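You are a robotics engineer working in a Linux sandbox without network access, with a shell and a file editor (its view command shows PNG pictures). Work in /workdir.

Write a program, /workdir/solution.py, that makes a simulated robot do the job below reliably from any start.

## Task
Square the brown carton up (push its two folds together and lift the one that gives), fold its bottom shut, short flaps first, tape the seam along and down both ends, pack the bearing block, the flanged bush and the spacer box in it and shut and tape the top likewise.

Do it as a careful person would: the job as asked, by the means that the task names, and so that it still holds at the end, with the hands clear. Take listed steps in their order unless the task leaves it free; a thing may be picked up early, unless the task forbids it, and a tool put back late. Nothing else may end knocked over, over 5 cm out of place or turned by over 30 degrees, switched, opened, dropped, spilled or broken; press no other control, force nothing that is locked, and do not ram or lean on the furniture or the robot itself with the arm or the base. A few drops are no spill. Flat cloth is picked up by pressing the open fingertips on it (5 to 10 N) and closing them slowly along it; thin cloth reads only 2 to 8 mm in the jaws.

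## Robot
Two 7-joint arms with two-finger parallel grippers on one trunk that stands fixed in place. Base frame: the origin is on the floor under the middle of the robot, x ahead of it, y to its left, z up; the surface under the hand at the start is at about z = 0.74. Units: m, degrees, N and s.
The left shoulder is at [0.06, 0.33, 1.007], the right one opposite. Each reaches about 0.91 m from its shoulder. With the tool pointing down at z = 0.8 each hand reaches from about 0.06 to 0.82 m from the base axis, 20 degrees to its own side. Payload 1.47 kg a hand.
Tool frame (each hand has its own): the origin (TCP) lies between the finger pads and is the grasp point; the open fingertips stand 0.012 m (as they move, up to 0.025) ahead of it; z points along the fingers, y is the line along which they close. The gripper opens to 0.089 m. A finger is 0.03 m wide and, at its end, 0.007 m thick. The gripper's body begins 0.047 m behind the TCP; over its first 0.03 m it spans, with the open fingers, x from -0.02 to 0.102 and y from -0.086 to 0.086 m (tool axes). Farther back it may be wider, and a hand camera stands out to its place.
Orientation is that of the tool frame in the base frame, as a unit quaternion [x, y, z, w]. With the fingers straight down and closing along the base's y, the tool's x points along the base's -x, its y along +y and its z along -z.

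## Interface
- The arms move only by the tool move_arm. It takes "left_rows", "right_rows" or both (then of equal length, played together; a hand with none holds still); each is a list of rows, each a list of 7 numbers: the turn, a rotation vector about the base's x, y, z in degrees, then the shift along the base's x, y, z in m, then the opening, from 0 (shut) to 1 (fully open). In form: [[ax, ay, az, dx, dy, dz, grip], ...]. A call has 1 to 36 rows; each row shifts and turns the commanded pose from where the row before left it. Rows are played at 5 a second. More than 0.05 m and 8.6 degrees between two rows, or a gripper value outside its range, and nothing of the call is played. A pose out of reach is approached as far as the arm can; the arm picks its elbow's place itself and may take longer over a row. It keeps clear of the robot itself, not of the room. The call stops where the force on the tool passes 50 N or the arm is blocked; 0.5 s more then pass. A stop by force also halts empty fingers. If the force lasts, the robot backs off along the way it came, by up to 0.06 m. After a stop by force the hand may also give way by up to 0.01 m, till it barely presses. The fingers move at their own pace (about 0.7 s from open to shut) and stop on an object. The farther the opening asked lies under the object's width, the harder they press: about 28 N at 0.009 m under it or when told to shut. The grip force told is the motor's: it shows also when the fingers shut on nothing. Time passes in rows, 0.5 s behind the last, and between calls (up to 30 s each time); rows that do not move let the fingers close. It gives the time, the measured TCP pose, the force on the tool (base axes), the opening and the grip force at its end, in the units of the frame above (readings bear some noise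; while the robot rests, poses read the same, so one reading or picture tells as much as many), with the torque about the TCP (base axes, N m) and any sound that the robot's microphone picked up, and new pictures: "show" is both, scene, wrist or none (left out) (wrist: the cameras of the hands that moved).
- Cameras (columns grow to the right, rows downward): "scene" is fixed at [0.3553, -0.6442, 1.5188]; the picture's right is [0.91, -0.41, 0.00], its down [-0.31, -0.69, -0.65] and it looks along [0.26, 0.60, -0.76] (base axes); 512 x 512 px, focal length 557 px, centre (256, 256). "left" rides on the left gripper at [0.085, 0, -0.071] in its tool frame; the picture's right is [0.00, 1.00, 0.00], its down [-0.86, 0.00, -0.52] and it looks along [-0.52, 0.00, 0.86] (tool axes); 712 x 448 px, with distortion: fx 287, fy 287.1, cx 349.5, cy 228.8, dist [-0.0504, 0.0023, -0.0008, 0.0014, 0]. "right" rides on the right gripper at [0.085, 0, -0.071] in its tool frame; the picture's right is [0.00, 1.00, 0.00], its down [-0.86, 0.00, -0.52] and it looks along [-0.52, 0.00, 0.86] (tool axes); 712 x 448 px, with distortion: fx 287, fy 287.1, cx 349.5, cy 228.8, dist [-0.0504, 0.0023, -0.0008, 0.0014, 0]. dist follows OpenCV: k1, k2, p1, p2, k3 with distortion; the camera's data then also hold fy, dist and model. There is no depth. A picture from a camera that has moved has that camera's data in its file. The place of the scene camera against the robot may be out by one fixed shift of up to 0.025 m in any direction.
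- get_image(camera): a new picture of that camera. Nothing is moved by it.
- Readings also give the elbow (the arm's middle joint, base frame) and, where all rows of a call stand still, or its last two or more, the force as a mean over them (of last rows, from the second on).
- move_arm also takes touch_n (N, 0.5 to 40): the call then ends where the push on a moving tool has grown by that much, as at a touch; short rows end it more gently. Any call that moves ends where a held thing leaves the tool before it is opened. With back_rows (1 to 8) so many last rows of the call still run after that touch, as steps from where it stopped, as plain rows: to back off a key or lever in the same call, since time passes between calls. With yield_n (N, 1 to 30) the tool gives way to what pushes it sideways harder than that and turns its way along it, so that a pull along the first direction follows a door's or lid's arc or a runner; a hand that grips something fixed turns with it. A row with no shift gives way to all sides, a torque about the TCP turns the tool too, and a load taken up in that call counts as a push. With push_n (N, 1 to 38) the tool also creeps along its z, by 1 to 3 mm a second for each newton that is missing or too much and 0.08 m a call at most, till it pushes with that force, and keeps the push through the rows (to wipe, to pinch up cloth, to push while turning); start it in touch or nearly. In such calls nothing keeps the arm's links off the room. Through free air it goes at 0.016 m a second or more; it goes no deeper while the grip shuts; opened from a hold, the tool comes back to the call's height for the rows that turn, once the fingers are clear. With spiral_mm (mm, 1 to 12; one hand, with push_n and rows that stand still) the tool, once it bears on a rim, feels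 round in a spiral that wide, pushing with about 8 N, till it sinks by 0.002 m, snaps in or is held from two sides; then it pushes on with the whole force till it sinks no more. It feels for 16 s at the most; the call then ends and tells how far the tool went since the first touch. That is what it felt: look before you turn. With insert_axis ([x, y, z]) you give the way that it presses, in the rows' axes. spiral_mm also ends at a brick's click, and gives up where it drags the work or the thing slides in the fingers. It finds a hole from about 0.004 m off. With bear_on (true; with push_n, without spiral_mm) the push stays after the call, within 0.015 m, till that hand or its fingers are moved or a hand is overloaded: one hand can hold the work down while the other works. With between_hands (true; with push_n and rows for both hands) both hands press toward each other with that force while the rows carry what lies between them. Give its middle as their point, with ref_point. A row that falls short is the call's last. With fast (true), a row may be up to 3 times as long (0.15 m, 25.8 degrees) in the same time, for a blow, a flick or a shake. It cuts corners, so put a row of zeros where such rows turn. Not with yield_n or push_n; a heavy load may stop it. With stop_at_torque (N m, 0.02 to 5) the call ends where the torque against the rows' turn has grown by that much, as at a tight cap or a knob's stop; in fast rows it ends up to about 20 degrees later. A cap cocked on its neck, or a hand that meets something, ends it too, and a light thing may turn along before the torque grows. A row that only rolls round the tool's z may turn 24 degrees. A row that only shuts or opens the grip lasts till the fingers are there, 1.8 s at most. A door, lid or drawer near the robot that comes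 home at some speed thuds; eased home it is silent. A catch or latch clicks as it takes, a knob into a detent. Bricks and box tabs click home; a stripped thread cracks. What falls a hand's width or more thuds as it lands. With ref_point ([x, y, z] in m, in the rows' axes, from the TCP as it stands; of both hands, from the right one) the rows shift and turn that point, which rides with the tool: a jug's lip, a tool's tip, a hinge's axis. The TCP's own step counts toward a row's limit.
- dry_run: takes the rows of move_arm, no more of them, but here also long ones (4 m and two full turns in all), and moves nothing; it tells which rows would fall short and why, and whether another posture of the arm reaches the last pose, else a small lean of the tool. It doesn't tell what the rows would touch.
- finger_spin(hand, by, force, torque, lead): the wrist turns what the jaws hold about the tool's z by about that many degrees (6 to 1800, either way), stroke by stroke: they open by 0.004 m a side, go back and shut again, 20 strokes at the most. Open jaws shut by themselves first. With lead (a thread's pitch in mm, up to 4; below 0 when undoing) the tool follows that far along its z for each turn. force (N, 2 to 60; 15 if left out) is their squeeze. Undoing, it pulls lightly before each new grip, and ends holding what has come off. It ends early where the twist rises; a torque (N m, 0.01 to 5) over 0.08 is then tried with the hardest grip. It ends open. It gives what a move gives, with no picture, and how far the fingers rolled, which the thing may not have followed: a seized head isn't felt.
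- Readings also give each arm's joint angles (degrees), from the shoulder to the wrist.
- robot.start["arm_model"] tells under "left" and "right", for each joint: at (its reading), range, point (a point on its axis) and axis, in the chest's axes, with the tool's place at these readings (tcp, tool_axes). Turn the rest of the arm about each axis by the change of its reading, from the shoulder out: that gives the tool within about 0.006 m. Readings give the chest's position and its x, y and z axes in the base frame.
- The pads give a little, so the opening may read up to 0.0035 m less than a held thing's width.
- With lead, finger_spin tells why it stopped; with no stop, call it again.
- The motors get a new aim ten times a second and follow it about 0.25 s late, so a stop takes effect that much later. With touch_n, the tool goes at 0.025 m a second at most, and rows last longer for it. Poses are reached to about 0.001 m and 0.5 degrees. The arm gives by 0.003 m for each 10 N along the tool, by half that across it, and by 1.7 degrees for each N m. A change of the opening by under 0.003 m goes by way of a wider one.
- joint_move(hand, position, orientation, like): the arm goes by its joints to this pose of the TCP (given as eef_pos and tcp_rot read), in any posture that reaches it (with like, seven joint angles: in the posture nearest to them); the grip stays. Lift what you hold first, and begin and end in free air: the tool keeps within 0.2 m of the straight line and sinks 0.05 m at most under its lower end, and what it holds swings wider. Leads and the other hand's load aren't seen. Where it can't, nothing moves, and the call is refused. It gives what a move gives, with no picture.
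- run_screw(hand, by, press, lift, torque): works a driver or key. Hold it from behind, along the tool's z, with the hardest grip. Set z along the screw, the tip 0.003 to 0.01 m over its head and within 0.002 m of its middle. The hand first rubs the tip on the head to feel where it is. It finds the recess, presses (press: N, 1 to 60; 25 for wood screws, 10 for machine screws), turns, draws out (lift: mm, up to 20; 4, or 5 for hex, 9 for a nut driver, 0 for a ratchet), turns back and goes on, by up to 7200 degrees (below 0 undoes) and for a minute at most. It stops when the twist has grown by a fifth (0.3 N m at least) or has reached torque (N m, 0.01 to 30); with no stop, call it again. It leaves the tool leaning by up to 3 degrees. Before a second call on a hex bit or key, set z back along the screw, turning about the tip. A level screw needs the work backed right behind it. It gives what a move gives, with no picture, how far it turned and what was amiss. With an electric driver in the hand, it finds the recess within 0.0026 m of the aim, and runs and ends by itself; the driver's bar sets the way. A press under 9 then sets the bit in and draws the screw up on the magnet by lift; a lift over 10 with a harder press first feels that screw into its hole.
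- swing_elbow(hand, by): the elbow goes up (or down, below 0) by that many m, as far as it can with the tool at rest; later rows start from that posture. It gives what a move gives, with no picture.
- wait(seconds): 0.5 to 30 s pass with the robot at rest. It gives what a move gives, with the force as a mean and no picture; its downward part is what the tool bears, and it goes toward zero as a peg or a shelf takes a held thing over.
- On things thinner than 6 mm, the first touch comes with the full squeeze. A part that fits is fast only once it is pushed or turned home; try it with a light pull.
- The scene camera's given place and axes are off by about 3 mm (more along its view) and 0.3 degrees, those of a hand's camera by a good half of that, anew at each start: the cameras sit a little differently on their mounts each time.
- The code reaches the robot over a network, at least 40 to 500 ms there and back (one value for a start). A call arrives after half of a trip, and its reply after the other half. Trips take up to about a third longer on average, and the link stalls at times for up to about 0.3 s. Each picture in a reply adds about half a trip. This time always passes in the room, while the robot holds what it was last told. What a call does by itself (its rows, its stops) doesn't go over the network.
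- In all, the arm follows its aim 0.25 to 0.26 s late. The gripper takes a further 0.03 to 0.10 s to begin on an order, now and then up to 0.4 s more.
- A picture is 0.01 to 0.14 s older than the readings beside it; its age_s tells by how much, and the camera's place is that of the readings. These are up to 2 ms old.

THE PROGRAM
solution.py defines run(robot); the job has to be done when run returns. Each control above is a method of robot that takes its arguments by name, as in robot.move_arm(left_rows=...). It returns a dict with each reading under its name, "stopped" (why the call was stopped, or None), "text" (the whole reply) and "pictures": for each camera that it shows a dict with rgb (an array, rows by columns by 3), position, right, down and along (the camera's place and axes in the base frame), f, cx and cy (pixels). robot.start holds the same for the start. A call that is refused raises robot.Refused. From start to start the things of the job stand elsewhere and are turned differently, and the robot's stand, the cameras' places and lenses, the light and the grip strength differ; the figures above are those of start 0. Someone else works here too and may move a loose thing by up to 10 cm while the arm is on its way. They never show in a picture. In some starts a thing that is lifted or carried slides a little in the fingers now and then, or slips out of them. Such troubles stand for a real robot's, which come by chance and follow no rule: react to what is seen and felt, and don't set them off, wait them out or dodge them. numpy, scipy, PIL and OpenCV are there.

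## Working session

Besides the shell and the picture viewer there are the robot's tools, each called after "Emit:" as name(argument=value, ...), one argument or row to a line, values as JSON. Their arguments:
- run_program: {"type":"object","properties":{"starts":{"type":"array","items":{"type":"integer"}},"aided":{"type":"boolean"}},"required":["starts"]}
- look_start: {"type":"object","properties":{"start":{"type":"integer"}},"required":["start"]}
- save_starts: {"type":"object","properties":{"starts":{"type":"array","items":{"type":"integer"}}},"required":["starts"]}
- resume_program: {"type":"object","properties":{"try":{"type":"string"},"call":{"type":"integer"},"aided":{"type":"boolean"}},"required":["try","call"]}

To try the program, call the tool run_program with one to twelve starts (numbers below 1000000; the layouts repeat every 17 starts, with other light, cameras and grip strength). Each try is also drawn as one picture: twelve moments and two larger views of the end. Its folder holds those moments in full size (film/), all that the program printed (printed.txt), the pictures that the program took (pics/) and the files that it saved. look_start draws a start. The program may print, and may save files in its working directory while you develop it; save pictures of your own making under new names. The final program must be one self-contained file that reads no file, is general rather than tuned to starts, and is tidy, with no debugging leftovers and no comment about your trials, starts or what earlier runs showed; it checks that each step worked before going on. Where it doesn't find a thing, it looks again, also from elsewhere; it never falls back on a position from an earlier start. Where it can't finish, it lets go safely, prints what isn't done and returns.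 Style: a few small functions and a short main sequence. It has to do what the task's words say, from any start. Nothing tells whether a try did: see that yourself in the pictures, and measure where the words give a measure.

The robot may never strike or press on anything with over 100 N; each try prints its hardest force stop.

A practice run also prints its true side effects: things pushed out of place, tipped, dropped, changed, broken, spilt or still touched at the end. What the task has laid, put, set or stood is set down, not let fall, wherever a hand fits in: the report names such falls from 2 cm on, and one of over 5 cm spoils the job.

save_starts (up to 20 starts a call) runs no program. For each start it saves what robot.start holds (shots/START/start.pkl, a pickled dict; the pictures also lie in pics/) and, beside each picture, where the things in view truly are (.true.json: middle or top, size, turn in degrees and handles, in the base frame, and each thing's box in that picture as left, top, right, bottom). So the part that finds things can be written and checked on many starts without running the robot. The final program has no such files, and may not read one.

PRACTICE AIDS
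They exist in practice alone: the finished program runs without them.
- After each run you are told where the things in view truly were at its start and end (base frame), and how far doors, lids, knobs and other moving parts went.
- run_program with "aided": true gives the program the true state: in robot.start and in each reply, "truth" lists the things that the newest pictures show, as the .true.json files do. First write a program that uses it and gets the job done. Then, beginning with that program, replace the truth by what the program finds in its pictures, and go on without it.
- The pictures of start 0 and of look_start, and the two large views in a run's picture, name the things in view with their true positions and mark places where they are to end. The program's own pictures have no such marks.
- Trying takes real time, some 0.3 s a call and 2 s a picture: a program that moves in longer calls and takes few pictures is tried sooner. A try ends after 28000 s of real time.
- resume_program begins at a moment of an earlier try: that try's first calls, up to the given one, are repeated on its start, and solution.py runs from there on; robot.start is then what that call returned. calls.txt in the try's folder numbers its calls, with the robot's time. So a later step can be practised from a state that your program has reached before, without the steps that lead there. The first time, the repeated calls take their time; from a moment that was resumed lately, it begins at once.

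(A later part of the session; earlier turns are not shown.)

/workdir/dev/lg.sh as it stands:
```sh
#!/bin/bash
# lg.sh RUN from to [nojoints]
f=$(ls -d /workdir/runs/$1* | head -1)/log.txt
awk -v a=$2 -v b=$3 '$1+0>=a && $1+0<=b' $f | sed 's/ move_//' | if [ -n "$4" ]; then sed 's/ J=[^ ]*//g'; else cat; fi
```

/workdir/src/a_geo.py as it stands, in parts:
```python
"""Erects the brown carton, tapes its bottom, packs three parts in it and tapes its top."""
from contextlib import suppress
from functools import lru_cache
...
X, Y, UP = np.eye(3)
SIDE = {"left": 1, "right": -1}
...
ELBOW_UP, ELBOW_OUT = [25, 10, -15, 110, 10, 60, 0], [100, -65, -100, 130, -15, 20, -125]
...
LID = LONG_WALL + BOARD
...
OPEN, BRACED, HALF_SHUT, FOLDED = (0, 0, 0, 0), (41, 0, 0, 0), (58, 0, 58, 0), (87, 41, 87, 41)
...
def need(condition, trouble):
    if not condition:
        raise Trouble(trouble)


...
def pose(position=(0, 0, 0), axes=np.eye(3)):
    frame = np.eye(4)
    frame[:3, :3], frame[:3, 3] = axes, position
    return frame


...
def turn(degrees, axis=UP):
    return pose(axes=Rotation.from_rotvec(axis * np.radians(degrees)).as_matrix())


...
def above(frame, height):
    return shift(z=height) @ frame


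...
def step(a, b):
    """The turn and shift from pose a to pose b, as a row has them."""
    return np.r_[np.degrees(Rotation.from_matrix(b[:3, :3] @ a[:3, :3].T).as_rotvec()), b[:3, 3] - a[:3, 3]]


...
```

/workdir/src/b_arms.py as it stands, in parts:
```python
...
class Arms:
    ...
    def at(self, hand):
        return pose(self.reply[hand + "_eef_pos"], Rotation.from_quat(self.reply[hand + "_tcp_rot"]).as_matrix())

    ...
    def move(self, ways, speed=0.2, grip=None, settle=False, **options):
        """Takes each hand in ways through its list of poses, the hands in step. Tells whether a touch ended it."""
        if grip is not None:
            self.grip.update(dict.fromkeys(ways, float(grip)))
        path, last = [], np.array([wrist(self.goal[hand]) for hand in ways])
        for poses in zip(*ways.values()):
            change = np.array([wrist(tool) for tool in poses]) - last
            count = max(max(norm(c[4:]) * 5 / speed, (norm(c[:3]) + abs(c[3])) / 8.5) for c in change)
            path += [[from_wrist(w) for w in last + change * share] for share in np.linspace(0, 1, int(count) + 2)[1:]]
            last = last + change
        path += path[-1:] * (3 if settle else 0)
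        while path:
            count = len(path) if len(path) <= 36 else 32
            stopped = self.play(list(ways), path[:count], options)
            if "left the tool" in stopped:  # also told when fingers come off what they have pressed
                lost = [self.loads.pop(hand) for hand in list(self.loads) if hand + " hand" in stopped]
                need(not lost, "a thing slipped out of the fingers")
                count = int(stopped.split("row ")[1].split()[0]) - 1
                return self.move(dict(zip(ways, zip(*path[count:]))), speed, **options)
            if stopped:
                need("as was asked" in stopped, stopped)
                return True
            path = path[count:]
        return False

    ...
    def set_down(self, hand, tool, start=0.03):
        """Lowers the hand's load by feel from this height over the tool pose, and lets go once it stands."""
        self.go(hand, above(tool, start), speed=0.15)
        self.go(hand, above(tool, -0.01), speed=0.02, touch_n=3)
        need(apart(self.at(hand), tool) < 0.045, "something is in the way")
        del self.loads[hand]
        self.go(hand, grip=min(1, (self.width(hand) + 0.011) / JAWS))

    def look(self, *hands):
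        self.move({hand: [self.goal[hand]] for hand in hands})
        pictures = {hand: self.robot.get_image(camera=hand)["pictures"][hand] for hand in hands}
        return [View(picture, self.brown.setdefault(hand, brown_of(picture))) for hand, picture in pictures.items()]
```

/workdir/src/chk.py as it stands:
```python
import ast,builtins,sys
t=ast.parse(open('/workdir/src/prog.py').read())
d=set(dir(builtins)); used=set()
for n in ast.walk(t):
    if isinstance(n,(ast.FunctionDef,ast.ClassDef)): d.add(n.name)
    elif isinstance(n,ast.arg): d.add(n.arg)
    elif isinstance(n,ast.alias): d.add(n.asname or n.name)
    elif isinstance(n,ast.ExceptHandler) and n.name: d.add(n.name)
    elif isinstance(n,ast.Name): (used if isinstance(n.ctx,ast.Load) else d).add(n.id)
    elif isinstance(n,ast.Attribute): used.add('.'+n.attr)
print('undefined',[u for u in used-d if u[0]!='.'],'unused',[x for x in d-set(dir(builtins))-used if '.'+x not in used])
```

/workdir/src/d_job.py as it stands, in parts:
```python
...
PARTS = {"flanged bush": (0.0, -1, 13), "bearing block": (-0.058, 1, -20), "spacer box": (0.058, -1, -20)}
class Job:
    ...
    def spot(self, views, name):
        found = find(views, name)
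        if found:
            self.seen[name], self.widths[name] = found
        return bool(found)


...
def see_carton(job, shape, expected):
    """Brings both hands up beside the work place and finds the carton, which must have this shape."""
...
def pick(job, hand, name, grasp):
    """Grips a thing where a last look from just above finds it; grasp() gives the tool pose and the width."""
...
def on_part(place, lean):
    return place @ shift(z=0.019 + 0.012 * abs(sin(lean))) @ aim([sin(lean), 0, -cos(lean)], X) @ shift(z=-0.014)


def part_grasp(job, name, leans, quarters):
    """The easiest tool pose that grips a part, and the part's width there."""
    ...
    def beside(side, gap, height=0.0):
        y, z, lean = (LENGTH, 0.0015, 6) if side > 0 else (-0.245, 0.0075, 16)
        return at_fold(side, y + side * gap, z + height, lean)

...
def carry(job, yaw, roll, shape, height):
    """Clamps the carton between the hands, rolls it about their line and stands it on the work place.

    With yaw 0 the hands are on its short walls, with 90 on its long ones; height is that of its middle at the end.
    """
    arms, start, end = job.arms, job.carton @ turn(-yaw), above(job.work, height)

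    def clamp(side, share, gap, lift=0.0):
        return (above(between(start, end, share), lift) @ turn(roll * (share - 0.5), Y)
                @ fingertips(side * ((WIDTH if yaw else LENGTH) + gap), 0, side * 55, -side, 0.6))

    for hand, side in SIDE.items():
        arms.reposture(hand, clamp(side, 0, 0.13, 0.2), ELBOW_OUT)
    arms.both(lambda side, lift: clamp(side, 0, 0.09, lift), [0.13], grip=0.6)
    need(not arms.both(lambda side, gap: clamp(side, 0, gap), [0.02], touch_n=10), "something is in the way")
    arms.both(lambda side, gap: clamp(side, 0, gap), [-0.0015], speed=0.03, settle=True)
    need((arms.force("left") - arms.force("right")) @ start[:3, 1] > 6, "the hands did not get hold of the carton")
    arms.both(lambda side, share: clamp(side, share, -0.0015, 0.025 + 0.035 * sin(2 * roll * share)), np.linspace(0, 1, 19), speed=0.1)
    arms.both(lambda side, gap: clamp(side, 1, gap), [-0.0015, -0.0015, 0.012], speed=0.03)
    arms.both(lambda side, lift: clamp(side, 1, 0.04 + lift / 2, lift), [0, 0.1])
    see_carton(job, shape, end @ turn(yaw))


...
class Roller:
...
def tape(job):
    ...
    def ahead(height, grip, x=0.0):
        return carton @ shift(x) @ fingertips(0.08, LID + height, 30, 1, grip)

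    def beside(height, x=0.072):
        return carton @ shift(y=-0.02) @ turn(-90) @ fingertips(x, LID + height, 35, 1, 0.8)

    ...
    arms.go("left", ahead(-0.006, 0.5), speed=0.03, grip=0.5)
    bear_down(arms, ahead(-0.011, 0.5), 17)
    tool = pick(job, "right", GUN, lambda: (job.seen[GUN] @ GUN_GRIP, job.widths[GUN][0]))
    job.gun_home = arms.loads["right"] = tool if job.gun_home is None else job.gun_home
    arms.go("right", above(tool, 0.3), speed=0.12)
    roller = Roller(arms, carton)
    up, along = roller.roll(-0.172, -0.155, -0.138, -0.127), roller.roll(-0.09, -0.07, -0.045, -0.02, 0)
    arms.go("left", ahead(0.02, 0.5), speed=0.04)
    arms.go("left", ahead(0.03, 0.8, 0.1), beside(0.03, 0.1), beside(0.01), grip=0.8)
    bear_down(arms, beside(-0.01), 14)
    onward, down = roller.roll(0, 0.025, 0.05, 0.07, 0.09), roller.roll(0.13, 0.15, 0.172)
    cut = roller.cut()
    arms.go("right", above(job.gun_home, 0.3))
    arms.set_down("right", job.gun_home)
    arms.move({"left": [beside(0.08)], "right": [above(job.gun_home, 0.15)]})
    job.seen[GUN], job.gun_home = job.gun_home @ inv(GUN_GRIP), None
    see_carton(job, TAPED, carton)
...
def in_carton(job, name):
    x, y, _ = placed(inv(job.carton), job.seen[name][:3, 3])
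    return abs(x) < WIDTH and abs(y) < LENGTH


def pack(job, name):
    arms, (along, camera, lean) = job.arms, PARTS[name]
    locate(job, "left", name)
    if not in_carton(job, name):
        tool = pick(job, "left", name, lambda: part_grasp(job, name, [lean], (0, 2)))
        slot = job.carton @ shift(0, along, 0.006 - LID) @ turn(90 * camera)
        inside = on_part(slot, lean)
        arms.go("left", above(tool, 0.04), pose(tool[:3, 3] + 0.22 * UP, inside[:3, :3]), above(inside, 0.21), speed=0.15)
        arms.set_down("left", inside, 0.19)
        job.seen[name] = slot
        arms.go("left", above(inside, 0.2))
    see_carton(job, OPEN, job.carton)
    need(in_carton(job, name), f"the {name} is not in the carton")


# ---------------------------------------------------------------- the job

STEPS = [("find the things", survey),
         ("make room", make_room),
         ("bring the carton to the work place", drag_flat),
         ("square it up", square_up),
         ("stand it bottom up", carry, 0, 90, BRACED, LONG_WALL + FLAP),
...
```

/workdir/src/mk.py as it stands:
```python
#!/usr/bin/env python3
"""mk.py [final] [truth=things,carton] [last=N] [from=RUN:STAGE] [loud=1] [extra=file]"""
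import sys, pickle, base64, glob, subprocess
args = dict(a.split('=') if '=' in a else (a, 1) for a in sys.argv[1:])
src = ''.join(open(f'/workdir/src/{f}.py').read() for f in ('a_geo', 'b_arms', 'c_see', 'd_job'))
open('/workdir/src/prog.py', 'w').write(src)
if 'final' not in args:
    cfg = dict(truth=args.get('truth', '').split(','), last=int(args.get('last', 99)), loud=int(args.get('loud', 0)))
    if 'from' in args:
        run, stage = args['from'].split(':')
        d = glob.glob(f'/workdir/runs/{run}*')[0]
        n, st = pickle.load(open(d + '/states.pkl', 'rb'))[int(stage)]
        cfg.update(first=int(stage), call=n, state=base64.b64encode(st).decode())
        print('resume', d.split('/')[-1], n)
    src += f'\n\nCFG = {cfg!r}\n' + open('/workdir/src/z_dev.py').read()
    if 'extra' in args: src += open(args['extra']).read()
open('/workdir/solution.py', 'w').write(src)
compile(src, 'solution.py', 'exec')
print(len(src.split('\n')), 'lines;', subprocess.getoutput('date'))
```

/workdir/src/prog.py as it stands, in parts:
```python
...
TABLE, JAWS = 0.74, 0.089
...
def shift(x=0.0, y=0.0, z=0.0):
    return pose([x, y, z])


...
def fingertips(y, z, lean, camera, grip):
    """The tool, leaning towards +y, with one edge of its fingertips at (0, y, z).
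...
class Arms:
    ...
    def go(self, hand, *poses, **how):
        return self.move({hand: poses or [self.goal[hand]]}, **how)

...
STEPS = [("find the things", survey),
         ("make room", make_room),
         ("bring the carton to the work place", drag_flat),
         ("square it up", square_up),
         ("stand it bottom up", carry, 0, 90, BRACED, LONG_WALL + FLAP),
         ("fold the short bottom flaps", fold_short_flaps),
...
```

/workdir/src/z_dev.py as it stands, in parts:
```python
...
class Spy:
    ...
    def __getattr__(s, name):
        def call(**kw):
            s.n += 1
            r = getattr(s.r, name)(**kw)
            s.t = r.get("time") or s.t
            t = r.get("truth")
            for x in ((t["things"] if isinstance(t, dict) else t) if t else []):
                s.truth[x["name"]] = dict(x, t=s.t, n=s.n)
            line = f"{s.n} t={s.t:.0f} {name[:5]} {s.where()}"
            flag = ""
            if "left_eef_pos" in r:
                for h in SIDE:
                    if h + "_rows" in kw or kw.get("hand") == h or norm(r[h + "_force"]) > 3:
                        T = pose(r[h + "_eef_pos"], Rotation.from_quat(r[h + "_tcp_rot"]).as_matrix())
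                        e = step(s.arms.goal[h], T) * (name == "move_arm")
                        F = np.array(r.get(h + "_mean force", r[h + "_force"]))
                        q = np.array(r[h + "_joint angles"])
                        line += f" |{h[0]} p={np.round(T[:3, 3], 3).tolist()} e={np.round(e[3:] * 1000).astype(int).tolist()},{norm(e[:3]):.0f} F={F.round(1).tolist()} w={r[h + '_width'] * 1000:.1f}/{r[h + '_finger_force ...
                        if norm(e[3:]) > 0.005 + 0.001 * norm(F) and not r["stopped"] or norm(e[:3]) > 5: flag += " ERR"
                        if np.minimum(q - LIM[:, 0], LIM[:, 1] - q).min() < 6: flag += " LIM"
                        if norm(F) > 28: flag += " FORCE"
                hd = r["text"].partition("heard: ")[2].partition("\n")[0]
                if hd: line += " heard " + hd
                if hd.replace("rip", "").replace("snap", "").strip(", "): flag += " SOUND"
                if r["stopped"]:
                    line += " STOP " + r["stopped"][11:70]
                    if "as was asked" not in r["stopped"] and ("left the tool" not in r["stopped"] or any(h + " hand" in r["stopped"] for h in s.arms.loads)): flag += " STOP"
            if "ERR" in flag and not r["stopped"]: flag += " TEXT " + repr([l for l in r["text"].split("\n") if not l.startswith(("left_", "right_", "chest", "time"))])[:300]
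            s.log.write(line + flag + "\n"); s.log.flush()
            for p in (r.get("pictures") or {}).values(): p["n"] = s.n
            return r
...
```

```bash
cd /workdir; dev/lg.sh 038 76 100 1 | sed 's/ p=[^ ]*//g' | cut -c1-200
```

```text
76 t=174 carry:1053 |l e=[0,0,0],0 F=[1.2,-1.2,0.1] w=53.6/0.0 |r e=[-1,0,-1],0 F=[-0.1,0.0,-0.7] w=53.1/0.1
77 t=181 carry:1054 |l e=[0,0,0],0 F=[0.9,-0.1,-0.6] w=53.6/0.1 |r e=[1,0,-1],0 F=[0.6,1.1,-0.3] w=53.1/0.2
78 t=184 carry:1055 |l e=[2,4,0],0 F=[-0.2,8.2,0.2] w=53.6/0.8 |r e=[2,-5,0],1 F=[0.5,-7.6,1.6] w=54.0/1.3
79 t=185 carry:1057 |l e=[2,4,-1],0 F=[-0.1,8.0,-0.6] w=53.6/1.2 |r e=[2,-5,-1],0 F=[0.6,-8.2,0.4] w=53.2/1.6
80 t=186 carry:1057 |l e=[1,4,-1],1 F=[-1.1,8.0,-1.0] w=53.6/0.5 |r e=[2,-5,-1],1 F=[0.5,-8.5,-0.2] w=53.2/0.9
81 t=187 carry:1057 |l e=[2,4,0],0 F=[-0.4,7.3,-0.1] w=53.6/1.2 |r e=[2,-5,0],0 F=[1.2,-7.4,-0.1] w=53.2/0.9
82 t=188 carry:1057 |l e=[2,4,0],0 F=[-0.2,7.3,-0.4] w=53.6/1.9 |r e=[2,-5,0],1 F=[0.5,-7.3,-1.3] w=53.5/1.7
83 t=190 carry:1057 |l e=[2,4,-1],0 F=[-1.2,9.3,-0.8] w=53.6/2.5 |r e=[2,-5,0],1 F=[0.3,-10.0,-0.6] w=53.5/1.5
84 t=191 carry:1057 |l e=[2,5,-1],0 F=[-0.2,8.0,-0.2] w=53.6/1.7 |r e=[2,-5,0],1 F=[-0.2,-9.3,-0.7] w=53.5/1.6
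85 t=192 carry:1057 |l e=[1,5,0],0 F=[-1.0,7.8,-0.2] w=53.6/1.6 |r e=[3,-5,1],0 F=[0.8,-8.2,-0.7] w=53.4/0.7
86 t=193 carry:1057 |l e=[2,5,-1],0 F=[0.2,9.7,-1.2] w=53.6/1.4 |r e=[3,-5,-1],0 F=[1.6,-9.3,-0.5] w=53.7/1.7
87 t=194 carry:1057 |l e=[2,4,0],0 F=[-0.3,8.7,-0.4] w=53.6/1.4 |r e=[3,-5,0],1 F=[0.1,-8.4,-0.8] w=53.7/1.5
88 t=196 carry:1057 |l e=[3,4,0],0 F=[-0.7,8.2,0.6] w=53.6/2.1 |r e=[2,-5,-1],1 F=[0.2,-8.7,0.0] w=53.7/1.9
89 t=197 carry:1057 |l e=[2,5,-1],0 F=[-0.5,8.2,0.3] w=53.6/1.9 |r e=[3,-5,0],1 F=[0.5,-9.0,-0.7] w=53.7/1.7
90 t=198 carry:1057 |l e=[3,5,-1],0 F=[-0.2,9.2,0.4] w=53.6/1.8 |r e=[3,-4,0],1 F=[1.6,-8.9,-0.6] w=53.7/1.6
91 t=199 carry:1057 |l e=[2,5,0],0 F=[-0.4,8.2,0.4] w=53.6/2.0 |r e=[3,-5,-1],1 F=[0.5,-8.2,0.0] w=53.7/1.2
92 t=201 carry:1057 |l e=[2,5,-1],0 F=[-1.1,8.5,-0.3] w=53.6/1.1 |r e=[3,-5,-1],1 F=[1.0,-8.5,-0.3] w=53.7/1.2
93 t=202 carry:1057 |l e=[3,5,0],0 F=[-1.6,9.7,0.7] w=53.6/2.2 |r e=[3,-4,0],1 F=[0.7,-8.6,-1.2] w=53.7/2.0
94 t=203 carry:1057 |l e=[2,5,-1],0 F=[-1.0,9.3,-0.2] w=54.2/1.6 |r e=[3,-5,-1],1 F=[0.4,-9.1,-0.1] w=53.7/1.8
95 t=204 carry:1057 |l e=[2,5,-1],0 F=[0.0,8.3,0.3] w=53.4/1.0 |r e=[2,-4,-1],1 F=[1.3,-9.8,-0.6] w=53.7/1.8
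96 t=205 carry:1057 |l e=[3,5,0],0 F=[-0.6,9.7,0.4] w=54.0/1.6 |r e=[3,-4,0],1 F=[0.1,-8.5,-0.2] w=53.7/1.4
97 t=205 get_i carry:1058/peek:1005
```

```bash
cd /workdir/src; cat > x2.py <<'EOF'

def test(job):
    arms = job.arms
    def P(z, g): return shift(0.5, 0.25, TABLE) @ fingertips(0, z, 30, 1, g)
    for g, ds in (0.6, (1, 2, 3, 4, 6, 8)), (0.8, (2, 4, 6, 8)), (1, (4, 8)), (0.92, (4, 8)), (0.3, (4, 8)):
        arms.go("left", P(0.12, g) if g == 0.6 else P(0.03, g), P(0.01, g), grip=g)
        for d in ds:
            arms.go("left", P(-d / 1000, g), speed=0.03, settle=True)
            arms.go("left", P(0.01, g), speed=0.03)
STEPS[4] = ("t", test)
EOF
./mk.py from=036_start15:4 last=4 extra=x2.py
```

```text
resume 036_start15 73
1053 lines; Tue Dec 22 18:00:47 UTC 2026
```

Emit:
resume_program(
  try="036_start15",
  call=73,
)

```text
start 15: the program ran to its end; ended at 250 s after 45 calls; force stops 0; side effects: none; picture: runs/039_start15/film.png
truly, at the start (base frame, m): brown carton middle [0.446, -0.017, 0.742], turned -91.0 degrees; bearing block middle [0.451, 0.17, 0.753], turned -163.0 degrees; brown carton inside top [0.402, -0.016, 0.818], turned -91.0 degrees; flanged bush middle [0.58, 0.189, 0.755], turned -93.0 degrees; spacer box middle [0.65, 0.315, 0.755], turned 9.0 degrees; brown carton left wall middle [0.447, 0.008, 0.748], turned to 2.0 degrees (shut 90.0, open 0.0); brown carton left top flap middle [0.532, 0.006, 0.748], turned to 0.0 degrees (shut 90.0, open 0.0); brown carton front top flap middle [0.535, -0.019, 0.742], turned to 0.0 degrees (shut 90.0, open 0.0); brown carton back wall middle [0.443, -0.167, 0.751], turned to 178.0 degrees (shut 90.0, open 0.0); brown carton left bottom flap middle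 [0.362, 0.009, 0.748], turned to 0.0 degrees (shut 90.0, open 0.0); brown carton front bottom flap middle [0.357, -0.016, 0.742], turned to 0.0 degrees (shut 90.0, open 0.0); brown carton back top flap middle [0.532, -0.169, 0.751], turned to 0.0 degrees (shut 90.0, open 0.0); brown carton back bottom flap middle [0.354, -0.165, 0.751], turned to 0.0 degrees (shut 90.0, open 0.0); leaflet middle [0.782, -0.051, 0.873], turned -87.0 degrees
truly, at the end (base frame, m): bearing block middle [0.448, 0.48, 0.753], turned -163.0 degrees; flanged bush middle [0.448, 0.36, 0.755], turned -94.0 degrees; spacer box middle [0.57, 0.36, 0.755], turned 9.0 degrees; brown carton left wall middle [0.494, 0.102, 0.819], turned to 86.1 degrees (shut 90.0, open 0.0); brown carton left top flap middle [0.579, 0.1, 0.819], turned to 0.0 degrees (shut 90.0, open 0.0); brown carton left bottom flap middle [0.42, 0.078, 0.817], turned to 45.5 degrees (shut 90.0, open 0.0); brown carton front top flap middle [0.58, 0.003, 0.742], turned to 0.1 degrees (shut 90.0, open 0.0); brown carton front bottom flap middle [0.402, 0.009, 0.742], turned to -0.3 degrees (shut 90.0, open 0.0); brown carton back wall middle [0.491, -0.004, 0.895], turned to 93.9 degrees (shut 90.0, open 0.0); brown carton back top flap middle [0.58, -0.007, 0.895], turned to 0.0 degrees (shut 90.0, open 0.0); brown carton back bottom flap middle [0.402, -0.001, 0.895], turned to 0.0 degrees (shut 90.0, open 0.0); brown carton right wall middle [0.487, -0.101, 0.819], turned to 86.1 degrees (shut 90.0, open 0.0); brown carton right bottom flap middle [0.403, -0.098, 0.819], turned to -0.0 degrees (shut 90.0, open 0.0); brown carton right top flap middle [0.572, -0.104, 0.818], turned to -0.0 degrees (shut 90.0, open 0.0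); leaflet middle [0.782, -0.051, 0.873], turned -87.0 degrees; red tape gun middle [0.546, -0.455, 0.769], turned 32.0 degrees
truly, parts that move: brown carton left wall turns from 90 (shut) to 0 (open) degrees: 2 at the start, 2 to 86.1 on the way, 86.1 at the end; brown carton left top flap turns from 90 (shut) to 0 (open) degrees: 0 at the start, 0 to 0 on the way, 0 at the end; brown carton front top flap turns from 90 (shut) to 0 (open) degrees: 0 at the start, 0 to 0.1 on the way, 0.1 at the end; brown carton back wall turns from 90 (shut) to 0 (open) degrees: 178 at the start, 93.9 to 178 on the way, 93.9 at the end; brown carton left bottom flap turns from 90 (shut) to 0 (open) degrees: 0 at the start, 0 to 45.5 on the way, 45.5 at the end; brown carton front bottom flap turns from 90 (shut) to 0 (open) degrees: 0 at the start, -0.3 to 0 on the way, -0.3 at the end; brown carton back top flap turns from 90 (shut) to 0 (open) degrees: 0 at the start, 0 to 0 on the way, 0 at the end; brown carton back bottom flap turns from 90 (shut) to 0 (open) degrees: 0 at the start, 0 to 0 on the way, 0 at the end
DONE call 118 t=249
```

```bash
cd /workdir; dev/lg.sh 039 74 140 1 | sed 's/ p=[^ ]*//g' | cut -c1-150
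```

```text
74 t=170 test:1048 |l e=[1,-1,1],0 F=[0.3,-0.6,-0.2] w=53.8/0.0
75 t=172 test:1050 |l e=[0,0,1],0 F=[-0.2,0.1,1.0] w=53.8/0.1
76 t=173 test:1051 |l e=[1,0,0],0 F=[0.0,0.0,-0.3] w=53.8/0.0
77 t=176 test:1050 |l e=[0,0,2],0 F=[-1.8,0.0,4.4] w=53.8/0.9
78 t=177 test:1051 |l e=[0,0,1],0 F=[-0.4,-0.2,0.0] w=54.0/0.0
79 t=180 test:1050 |l e=[0,0,3],0 F=[-1.6,0.1,5.9] w=53.9/0.9
80 t=181 test:1051 |l e=[0,0,1],0 F=[0.0,-0.2,-0.1] w=53.6/0.1
81 t=184 test:1050 |l e=[2,0,4],0 F=[-1.4,0.5,8.0] w=53.6/0.8
82 t=185 test:1051 |l e=[1,-1,0],0 F=[0.6,0.1,-0.1] w=53.2/0.0
83 t=188 test:1050 |l e=[1,-1,6],0 F=[-3.5,0.3,11.7] w=54.3/2.9
84 t=189 test:1051 |l e=[0,0,-9],0 F=[-0.2,0.4,-0.4] w=53.2/0.0 STOP row 3 (left hand): the held thing left the tool; the comman
85 t=190 test:1051 |l e=[0,0,-1],0 F=[0.1,0.4,-1.1] w=53.2/0.1
86 t=193 test:1050 |l e=[1,0,7],0 F=[-4.7,-0.2,19.0] w=55.0/5.1
87 t=194 test:1051 |l e=[0,-1,-9],0 F=[-0.5,-0.7,0.4] w=53.1/0.2 STOP row 4 (left hand): the held thing left the tool; the comman
88 t=196 test:1051 |l e=[0,0,-1],0 F=[-0.3,0.2,0.3] w=53.1/0.1
89 t=197 test:1048 |l e=[-1,0,0],0 F=[-0.7,-0.6,-0.3] w=71.1/0.0
90 t=200 test:1050 |l e=[0,0,2],0 F=[-0.8,-0.1,4.3] w=71.6/0.6
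91 t=201 test:1051 |l e=[-1,1,-1],0 F=[-1.0,0.6,-0.3] w=71.4/0.0
92 t=203 test:1050 |l e=[0,0,3],0 F=[-2.6,-0.4,9.2] w=72.3/2.8
93 t=205 test:1051 |l e=[-1,1,-10],0 F=[0.3,0.5,0.4] w=71.4/0.1 STOP row 3 (left hand): the held thing left the tool; the comman
94 t=206 test:1051 |l e=[0,0,0],0 F=[0.3,0.9,0.0] w=71.4/0.0
95 t=209 test:1050 |l e=[1,0,5],0 F=[-2.9,-0.3,11.5] w=72.6/4.4
96 t=210 test:1051 |l e=[-1,-1,-8],0 F=[-1.0,-0.2,0.1] w=71.3/0.1 STOP row 3 (left hand): the held thing left the tool; the comman
97 t=212 test:1051 |l e=[0,1,0],0 F=[0.2,-0.8,-0.4] w=71.3/0.0
98 t=214 test:1050 |l e=[2,0,7],0 F=[-4.3,-0.8,17.6] w=73.1/8.1
99 t=216 test:1051 |l e=[-1,0,-9],0 F=[0.3,-0.9,0.8] w=70.5/0.1 STOP row 4 (left hand): the held thing left the tool; the comman
100 t=217 test:1051 |l e=[1,0,-1],0 F=[0.2,-0.3,0.3] w=70.5/0.0
101 t=219 test:1048 |l e=[0,0,0],0 F=[-0.6,-0.1,0.3] w=88.8/0.0
102 t=221 test:1050 |l e=[0,0,3],0 F=[-3.6,0.1,9.6] w=89.1/0.3
103 t=222 test:1051 |l e=[0,0,-1],0 F=[-0.7,0.0,0.2] w=89.0/0.1
104 t=225 test:1050 |l e=[1,0,7],0 F=[-6.9,0.3,19.2] w=89.2/0.8
105 t=226 test:1051 |l e=[0,-1,-1],0 F=[0.0,-0.8,-0.6] w=88.7/0.1
106 t=228 test:1048 |l e=[0,0,0],0 F=[-1.6,0.1,0.5] w=82.0/0.0
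107 t=230 test:1050 |l e=[1,-1,3],0 F=[-2.8,-0.7,9.1] w=83.2/3.3
108 t=232 test:1051 |l e=[0,0,-10],0 F=[-0.2,0.8,-0.7] w=81.9/0.1 STOP row 3 (left hand): the held thing left the tool; the comman
109 t=233 test:1051 |l e=[0,1,0],0 F=[0.1,0.2,0.2] w=81.9/0.0
110 t=235 test:1050 |l e=[1,0,7],0 F=[-2.9,-0.6,13.4] w=84.1/5.0
111 t=237 test:1051 |l e=[-1,0,-9],0 F=[-0.1,0.4,-0.4] w=82.0/0.2 STOP row 4 (left hand): the held thing left the tool; the comman
112 t=238 test:1051 |l e=[0,1,0],0 F=[0.1,-0.4,-0.5] w=82.0/0.2
113 t=240 test:1048 |l e=[0,0,0],0 F=[0.1,-0.1,-0.4] w=26.6/0.1
114 t=242 test:1050 |l e=[1,0,5],0 F=[-3.3,0.5,11.6] w=26.9/1.5
115 t=244 test:1051 |l e=[0,0,-1],0 F=[-0.2,-0.3,0.2] w=26.3/0.0
116 t=246 test:1050 |l e=[1,0,9],0 F=[-6.3,0.6,21.0] w=27.6/2.9
117 t=248 test:1051 |l e=[0,0,-8],0 F=[-0.6,-0.3,1.0] w=26.4/0.0 STOP row 4 (left hand): the held thing left the tool; the comman
118 t=249 test:1051 |l e=[-1,0,0],0 F=[0.3,0.3,-0.1] w=26.4/0.0
```

```bash
cd /workdir/src; python3 - <<'EOF'
import re
def sub(f, a, b, n=1):
    s = open(f).read(); assert s.count(a) >= 1, (f, a); assert n != 1 or s.count(a) == 1, (f, a, s.count(a)); open(f, 'w').write(s.replace(a, b))
sub('a_geo.py', 'from contextlib import', 'import re\nfrom contextlib import')
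s = open('b_arms.py').read()
i, j = s.index('        while path:'), s.index('    def go(')
s = s[:i] + '''        idle = {hand: [self.goal[hand]] for hand in SIDE if hand not in ways}
        while path:
            count = len(path) if len(path) <= 36 else 32
            why = self.play(list(ways), path[:count], options)
            if why:
                self.move(idle, 0.04)  # a stop takes the push off the other hand too
                rest = path[int(re.search(r"row (\\d+)", why)[1]) - ("left the tool" in why):]
                return "as was asked" in why or self.move(dict(zip(ways, zip(*rest))), speed, **options)
            path = path[count:]
        return False

    def play(self, hands, path, options):
        """Plays the path in one call. Tells why it ended early, if that was harmless."""
        rows = {hand + "_rows": [] for hand in hands}
        for poses in path:
            for hand, tool in zip(hands, poses):
                rows[hand + "_rows"].append(step(self.goal[hand], tool).tolist() + [self.grip[hand]])
                self.goal[hand] = tool
        self.reply = self.robot.move_arm(**rows, **options)
        self.heard += self.reply["text"].partition("heard: ")[2].partition("\\n")[0].split(", ")
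        why = self.reply["stopped"] or "".join(re.findall("hand out of reach.*", self.reply["text"]))
        if why:
            self.goal.update({hand: self.at(hand) for hand in (SIDE if self.reply["stopped"] else hands)})
            lost = [self.loads.pop(hand) for hand in list(self.loads) if f"({hand} hand): the held thing left" in why]
            need(not lost, "a thing slipped out of the fingers")
            need(re.search("as was asked|left the tool|out of reach", why), why)
        return why

''' + s[j:]
open('b_arms.py', 'w').write(s)

sub('d_job.py', '''    def clamp(side, share, gap, lift=0.0):
''', '''    def clamp(side, share, gap, lift=0.0, start=start):
''')
sub('d_job.py', "0, side * 55, -side, 0.6))", "0, side * 55, -side, 0.25))")
sub('d_job.py', "clamp(side, 0, 0.13, 0.2), ELBOW_OUT)", "clamp(side, 0, 0.13, 0.3, job.work), ELBOW_OUT)")
sub('d_job.py', "clamp(side, 0, 0.09, lift), [0.13], grip=0.6)", "clamp(side, 0, 0.07, lift), [0.11], grip=0.25)")
sub('d_job.py', "fingertips(x, LID + height, 35, 1, 0.8)", "fingertips(x, LID + height, 35, 1, 1)")
sub('d_job.py', "ahead(0.03, 0.8, 0.1), beside(0.03, 0.1), beside(0.01), grip=0.8)", "ahead(0.03, 1, 0.1), beside(0.03, 0.1), beside(0.01), grip=1)")
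s = open('d_job.py').read()
i, j = s.index('def pack('), s.index('# ---------------------------------------------------------------- the job')
s = s[:i] + '''def pack(job, name):
    arms, (along, camera, lean) = job.arms, PARTS[name]

    def grasp():
        need(not in_carton(job, name), f"the {name} has fallen into the carton")
        return part_grasp(job, name, [lean], (0, 2))

    if not in_carton(job, name):
        tool = pick(job, "left", name, grasp)
        slot = job.carton @ shift(0, along, 0.006 - LID) @ turn(90 * camera)
        inside = on_part(slot, lean)
        arms.go("left", above(tool, 0.04), pose(tool[:3, 3] + 0.22 * UP, inside[:3, :3]), above(inside, 0.21), speed=0.15)
        arms.set_down("left", inside, 0.19)
        job.seen[name] = slot
        arms.go("left", above(inside, 0.2))
        job.spot(arms.look("left"), name)
    see_carton(job, OPEN, job.carton)
    need(in_carton(job, name), f"the {name} is not in the carton")


''' + s[j:]
open('d_job.py', 'w').write(s)
sub('z_dev.py', '''            if "ERR" in flag and not r["stopped"]:''', '''            if "out of reach" in r["text"]: flag += " ERR"
            if "ERR" in flag and not r["stopped"]:''')
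EOF
./mk.py; python3 chk.py; grep -h "as was asked" -r ../runs/*/printed.txt | head -3 | cut -c1-400; grep -h "STOP" ../runs/036_start10/log.txt | grep -v "left the tool" | sed 's/.*STOP/STOP/' | head -3
```

```text
1050 lines; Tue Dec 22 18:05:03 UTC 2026
undefined [] unused ['__init__', '_', 'run']
   STOP: stopped in row 9 (left hand): the force on the tool changed by as much as was asked; the commanded pose now lies on the row's line, as far along as the tool got
   STOP: stopped in row 8 (right hand): the force on the tool changed by as much as was asked; the commanded pose now lies on the row's line, as far along as the tool got
   STOP: stopped in row 8 (right hand): the force on the tool changed by as much as was asked; the commanded pose now lies on the row's line, as far along as the tool got
STOP row 10 (left hand): the force on the tool changed by as muc
STOP row 10 (left hand): the force on the tool changed by as muc
STOP row 10 (left hand): the force on the tool changed by as muc
```

```bash
cd /workdir; dev/lg.sh 036_start10 203 208 1 | cut -c1-260; grep -h "STOP" -r runs/*/printed.txt | grep -v "left the tool\|as was asked\|as muc" | sed 's/.*STOP/STOP/' | sort | uniq | head -12 | cut -c1-300
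```

```text
203 t=409 tape:771/cut:733 |l p=[0.586,0.05,0.941] e=[2,-3,8],1 F=[1.8,-1.0,11.5] w=72.8 |r p=[0.304,0.101,1.131] e=[1,-1,1],0 F=[0.2,-0.2,-4.7] w=22.0
204 t=414 tape:772 |l p=[0.586,0.051,0.941] e=[2,-2,8],1 F=[0.7,0.6,12.5] w=72.8 |r p=[0.484,-0.596,1.072] e=[5,-2,1],1 F=[-0.3,-0.7,-4.4] w=22.0
205 t=416 tape:773/set_down:198 |l p=[0.586,0.051,0.941] e=[2,-2,8],1 F=[-0.3,0.4,12.3] w=72.8 |r p=[0.482,-0.595,0.8] e=[2,-1,-1],1 F=[-0.2,-0.1,-3.6] w=22.0
206 t=419 tape:773/set_down:199 |l p=[0.586,0.05,0.942] e=[2,-3,9],1 F=[0.2,-0.3,3.0] w=71.4 |r p=[0.483,-0.595,0.773] e=[3,-1,12],0 F=[0.1,-0.8,-2.5] w=22.0 STOP row 10 (right hand): the force on the tool changed by as mu
207 t=420 tape:773/set_down:202 |l p=[0.586,0.05,0.942] e=[0,0,0],0 F=[0.6,-0.4,2.4] w=71.4 |r p=[0.482,-0.595,0.773] e=[0,0,0],0 F=[0.0,0.1,-0.8] w=32.8
208 t=421 tape:774 |l p=[0.582,0.054,1.02] e=[-2,1,-3],0 F=[0.6,-0.2,0.4] w=70.7 |r p=[0.48,-0.594,0.92] e=[0,1,-1],0 F=[0.1,-0.2,0.3] w=32.8
STOP: stopped in row 11 (right hand): the arm was blocked; the commanded pose is now the measured one
STOP: stopped in row 2 (right hand): the force on the tool passed its limit at 52 N (the readings are from after the stop); the commanded pose is now the measured one
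STOP: stopped in row 7 (right hand): the force on the tool passed its limit at 57 N (the readings are from after the stop); the commande
```

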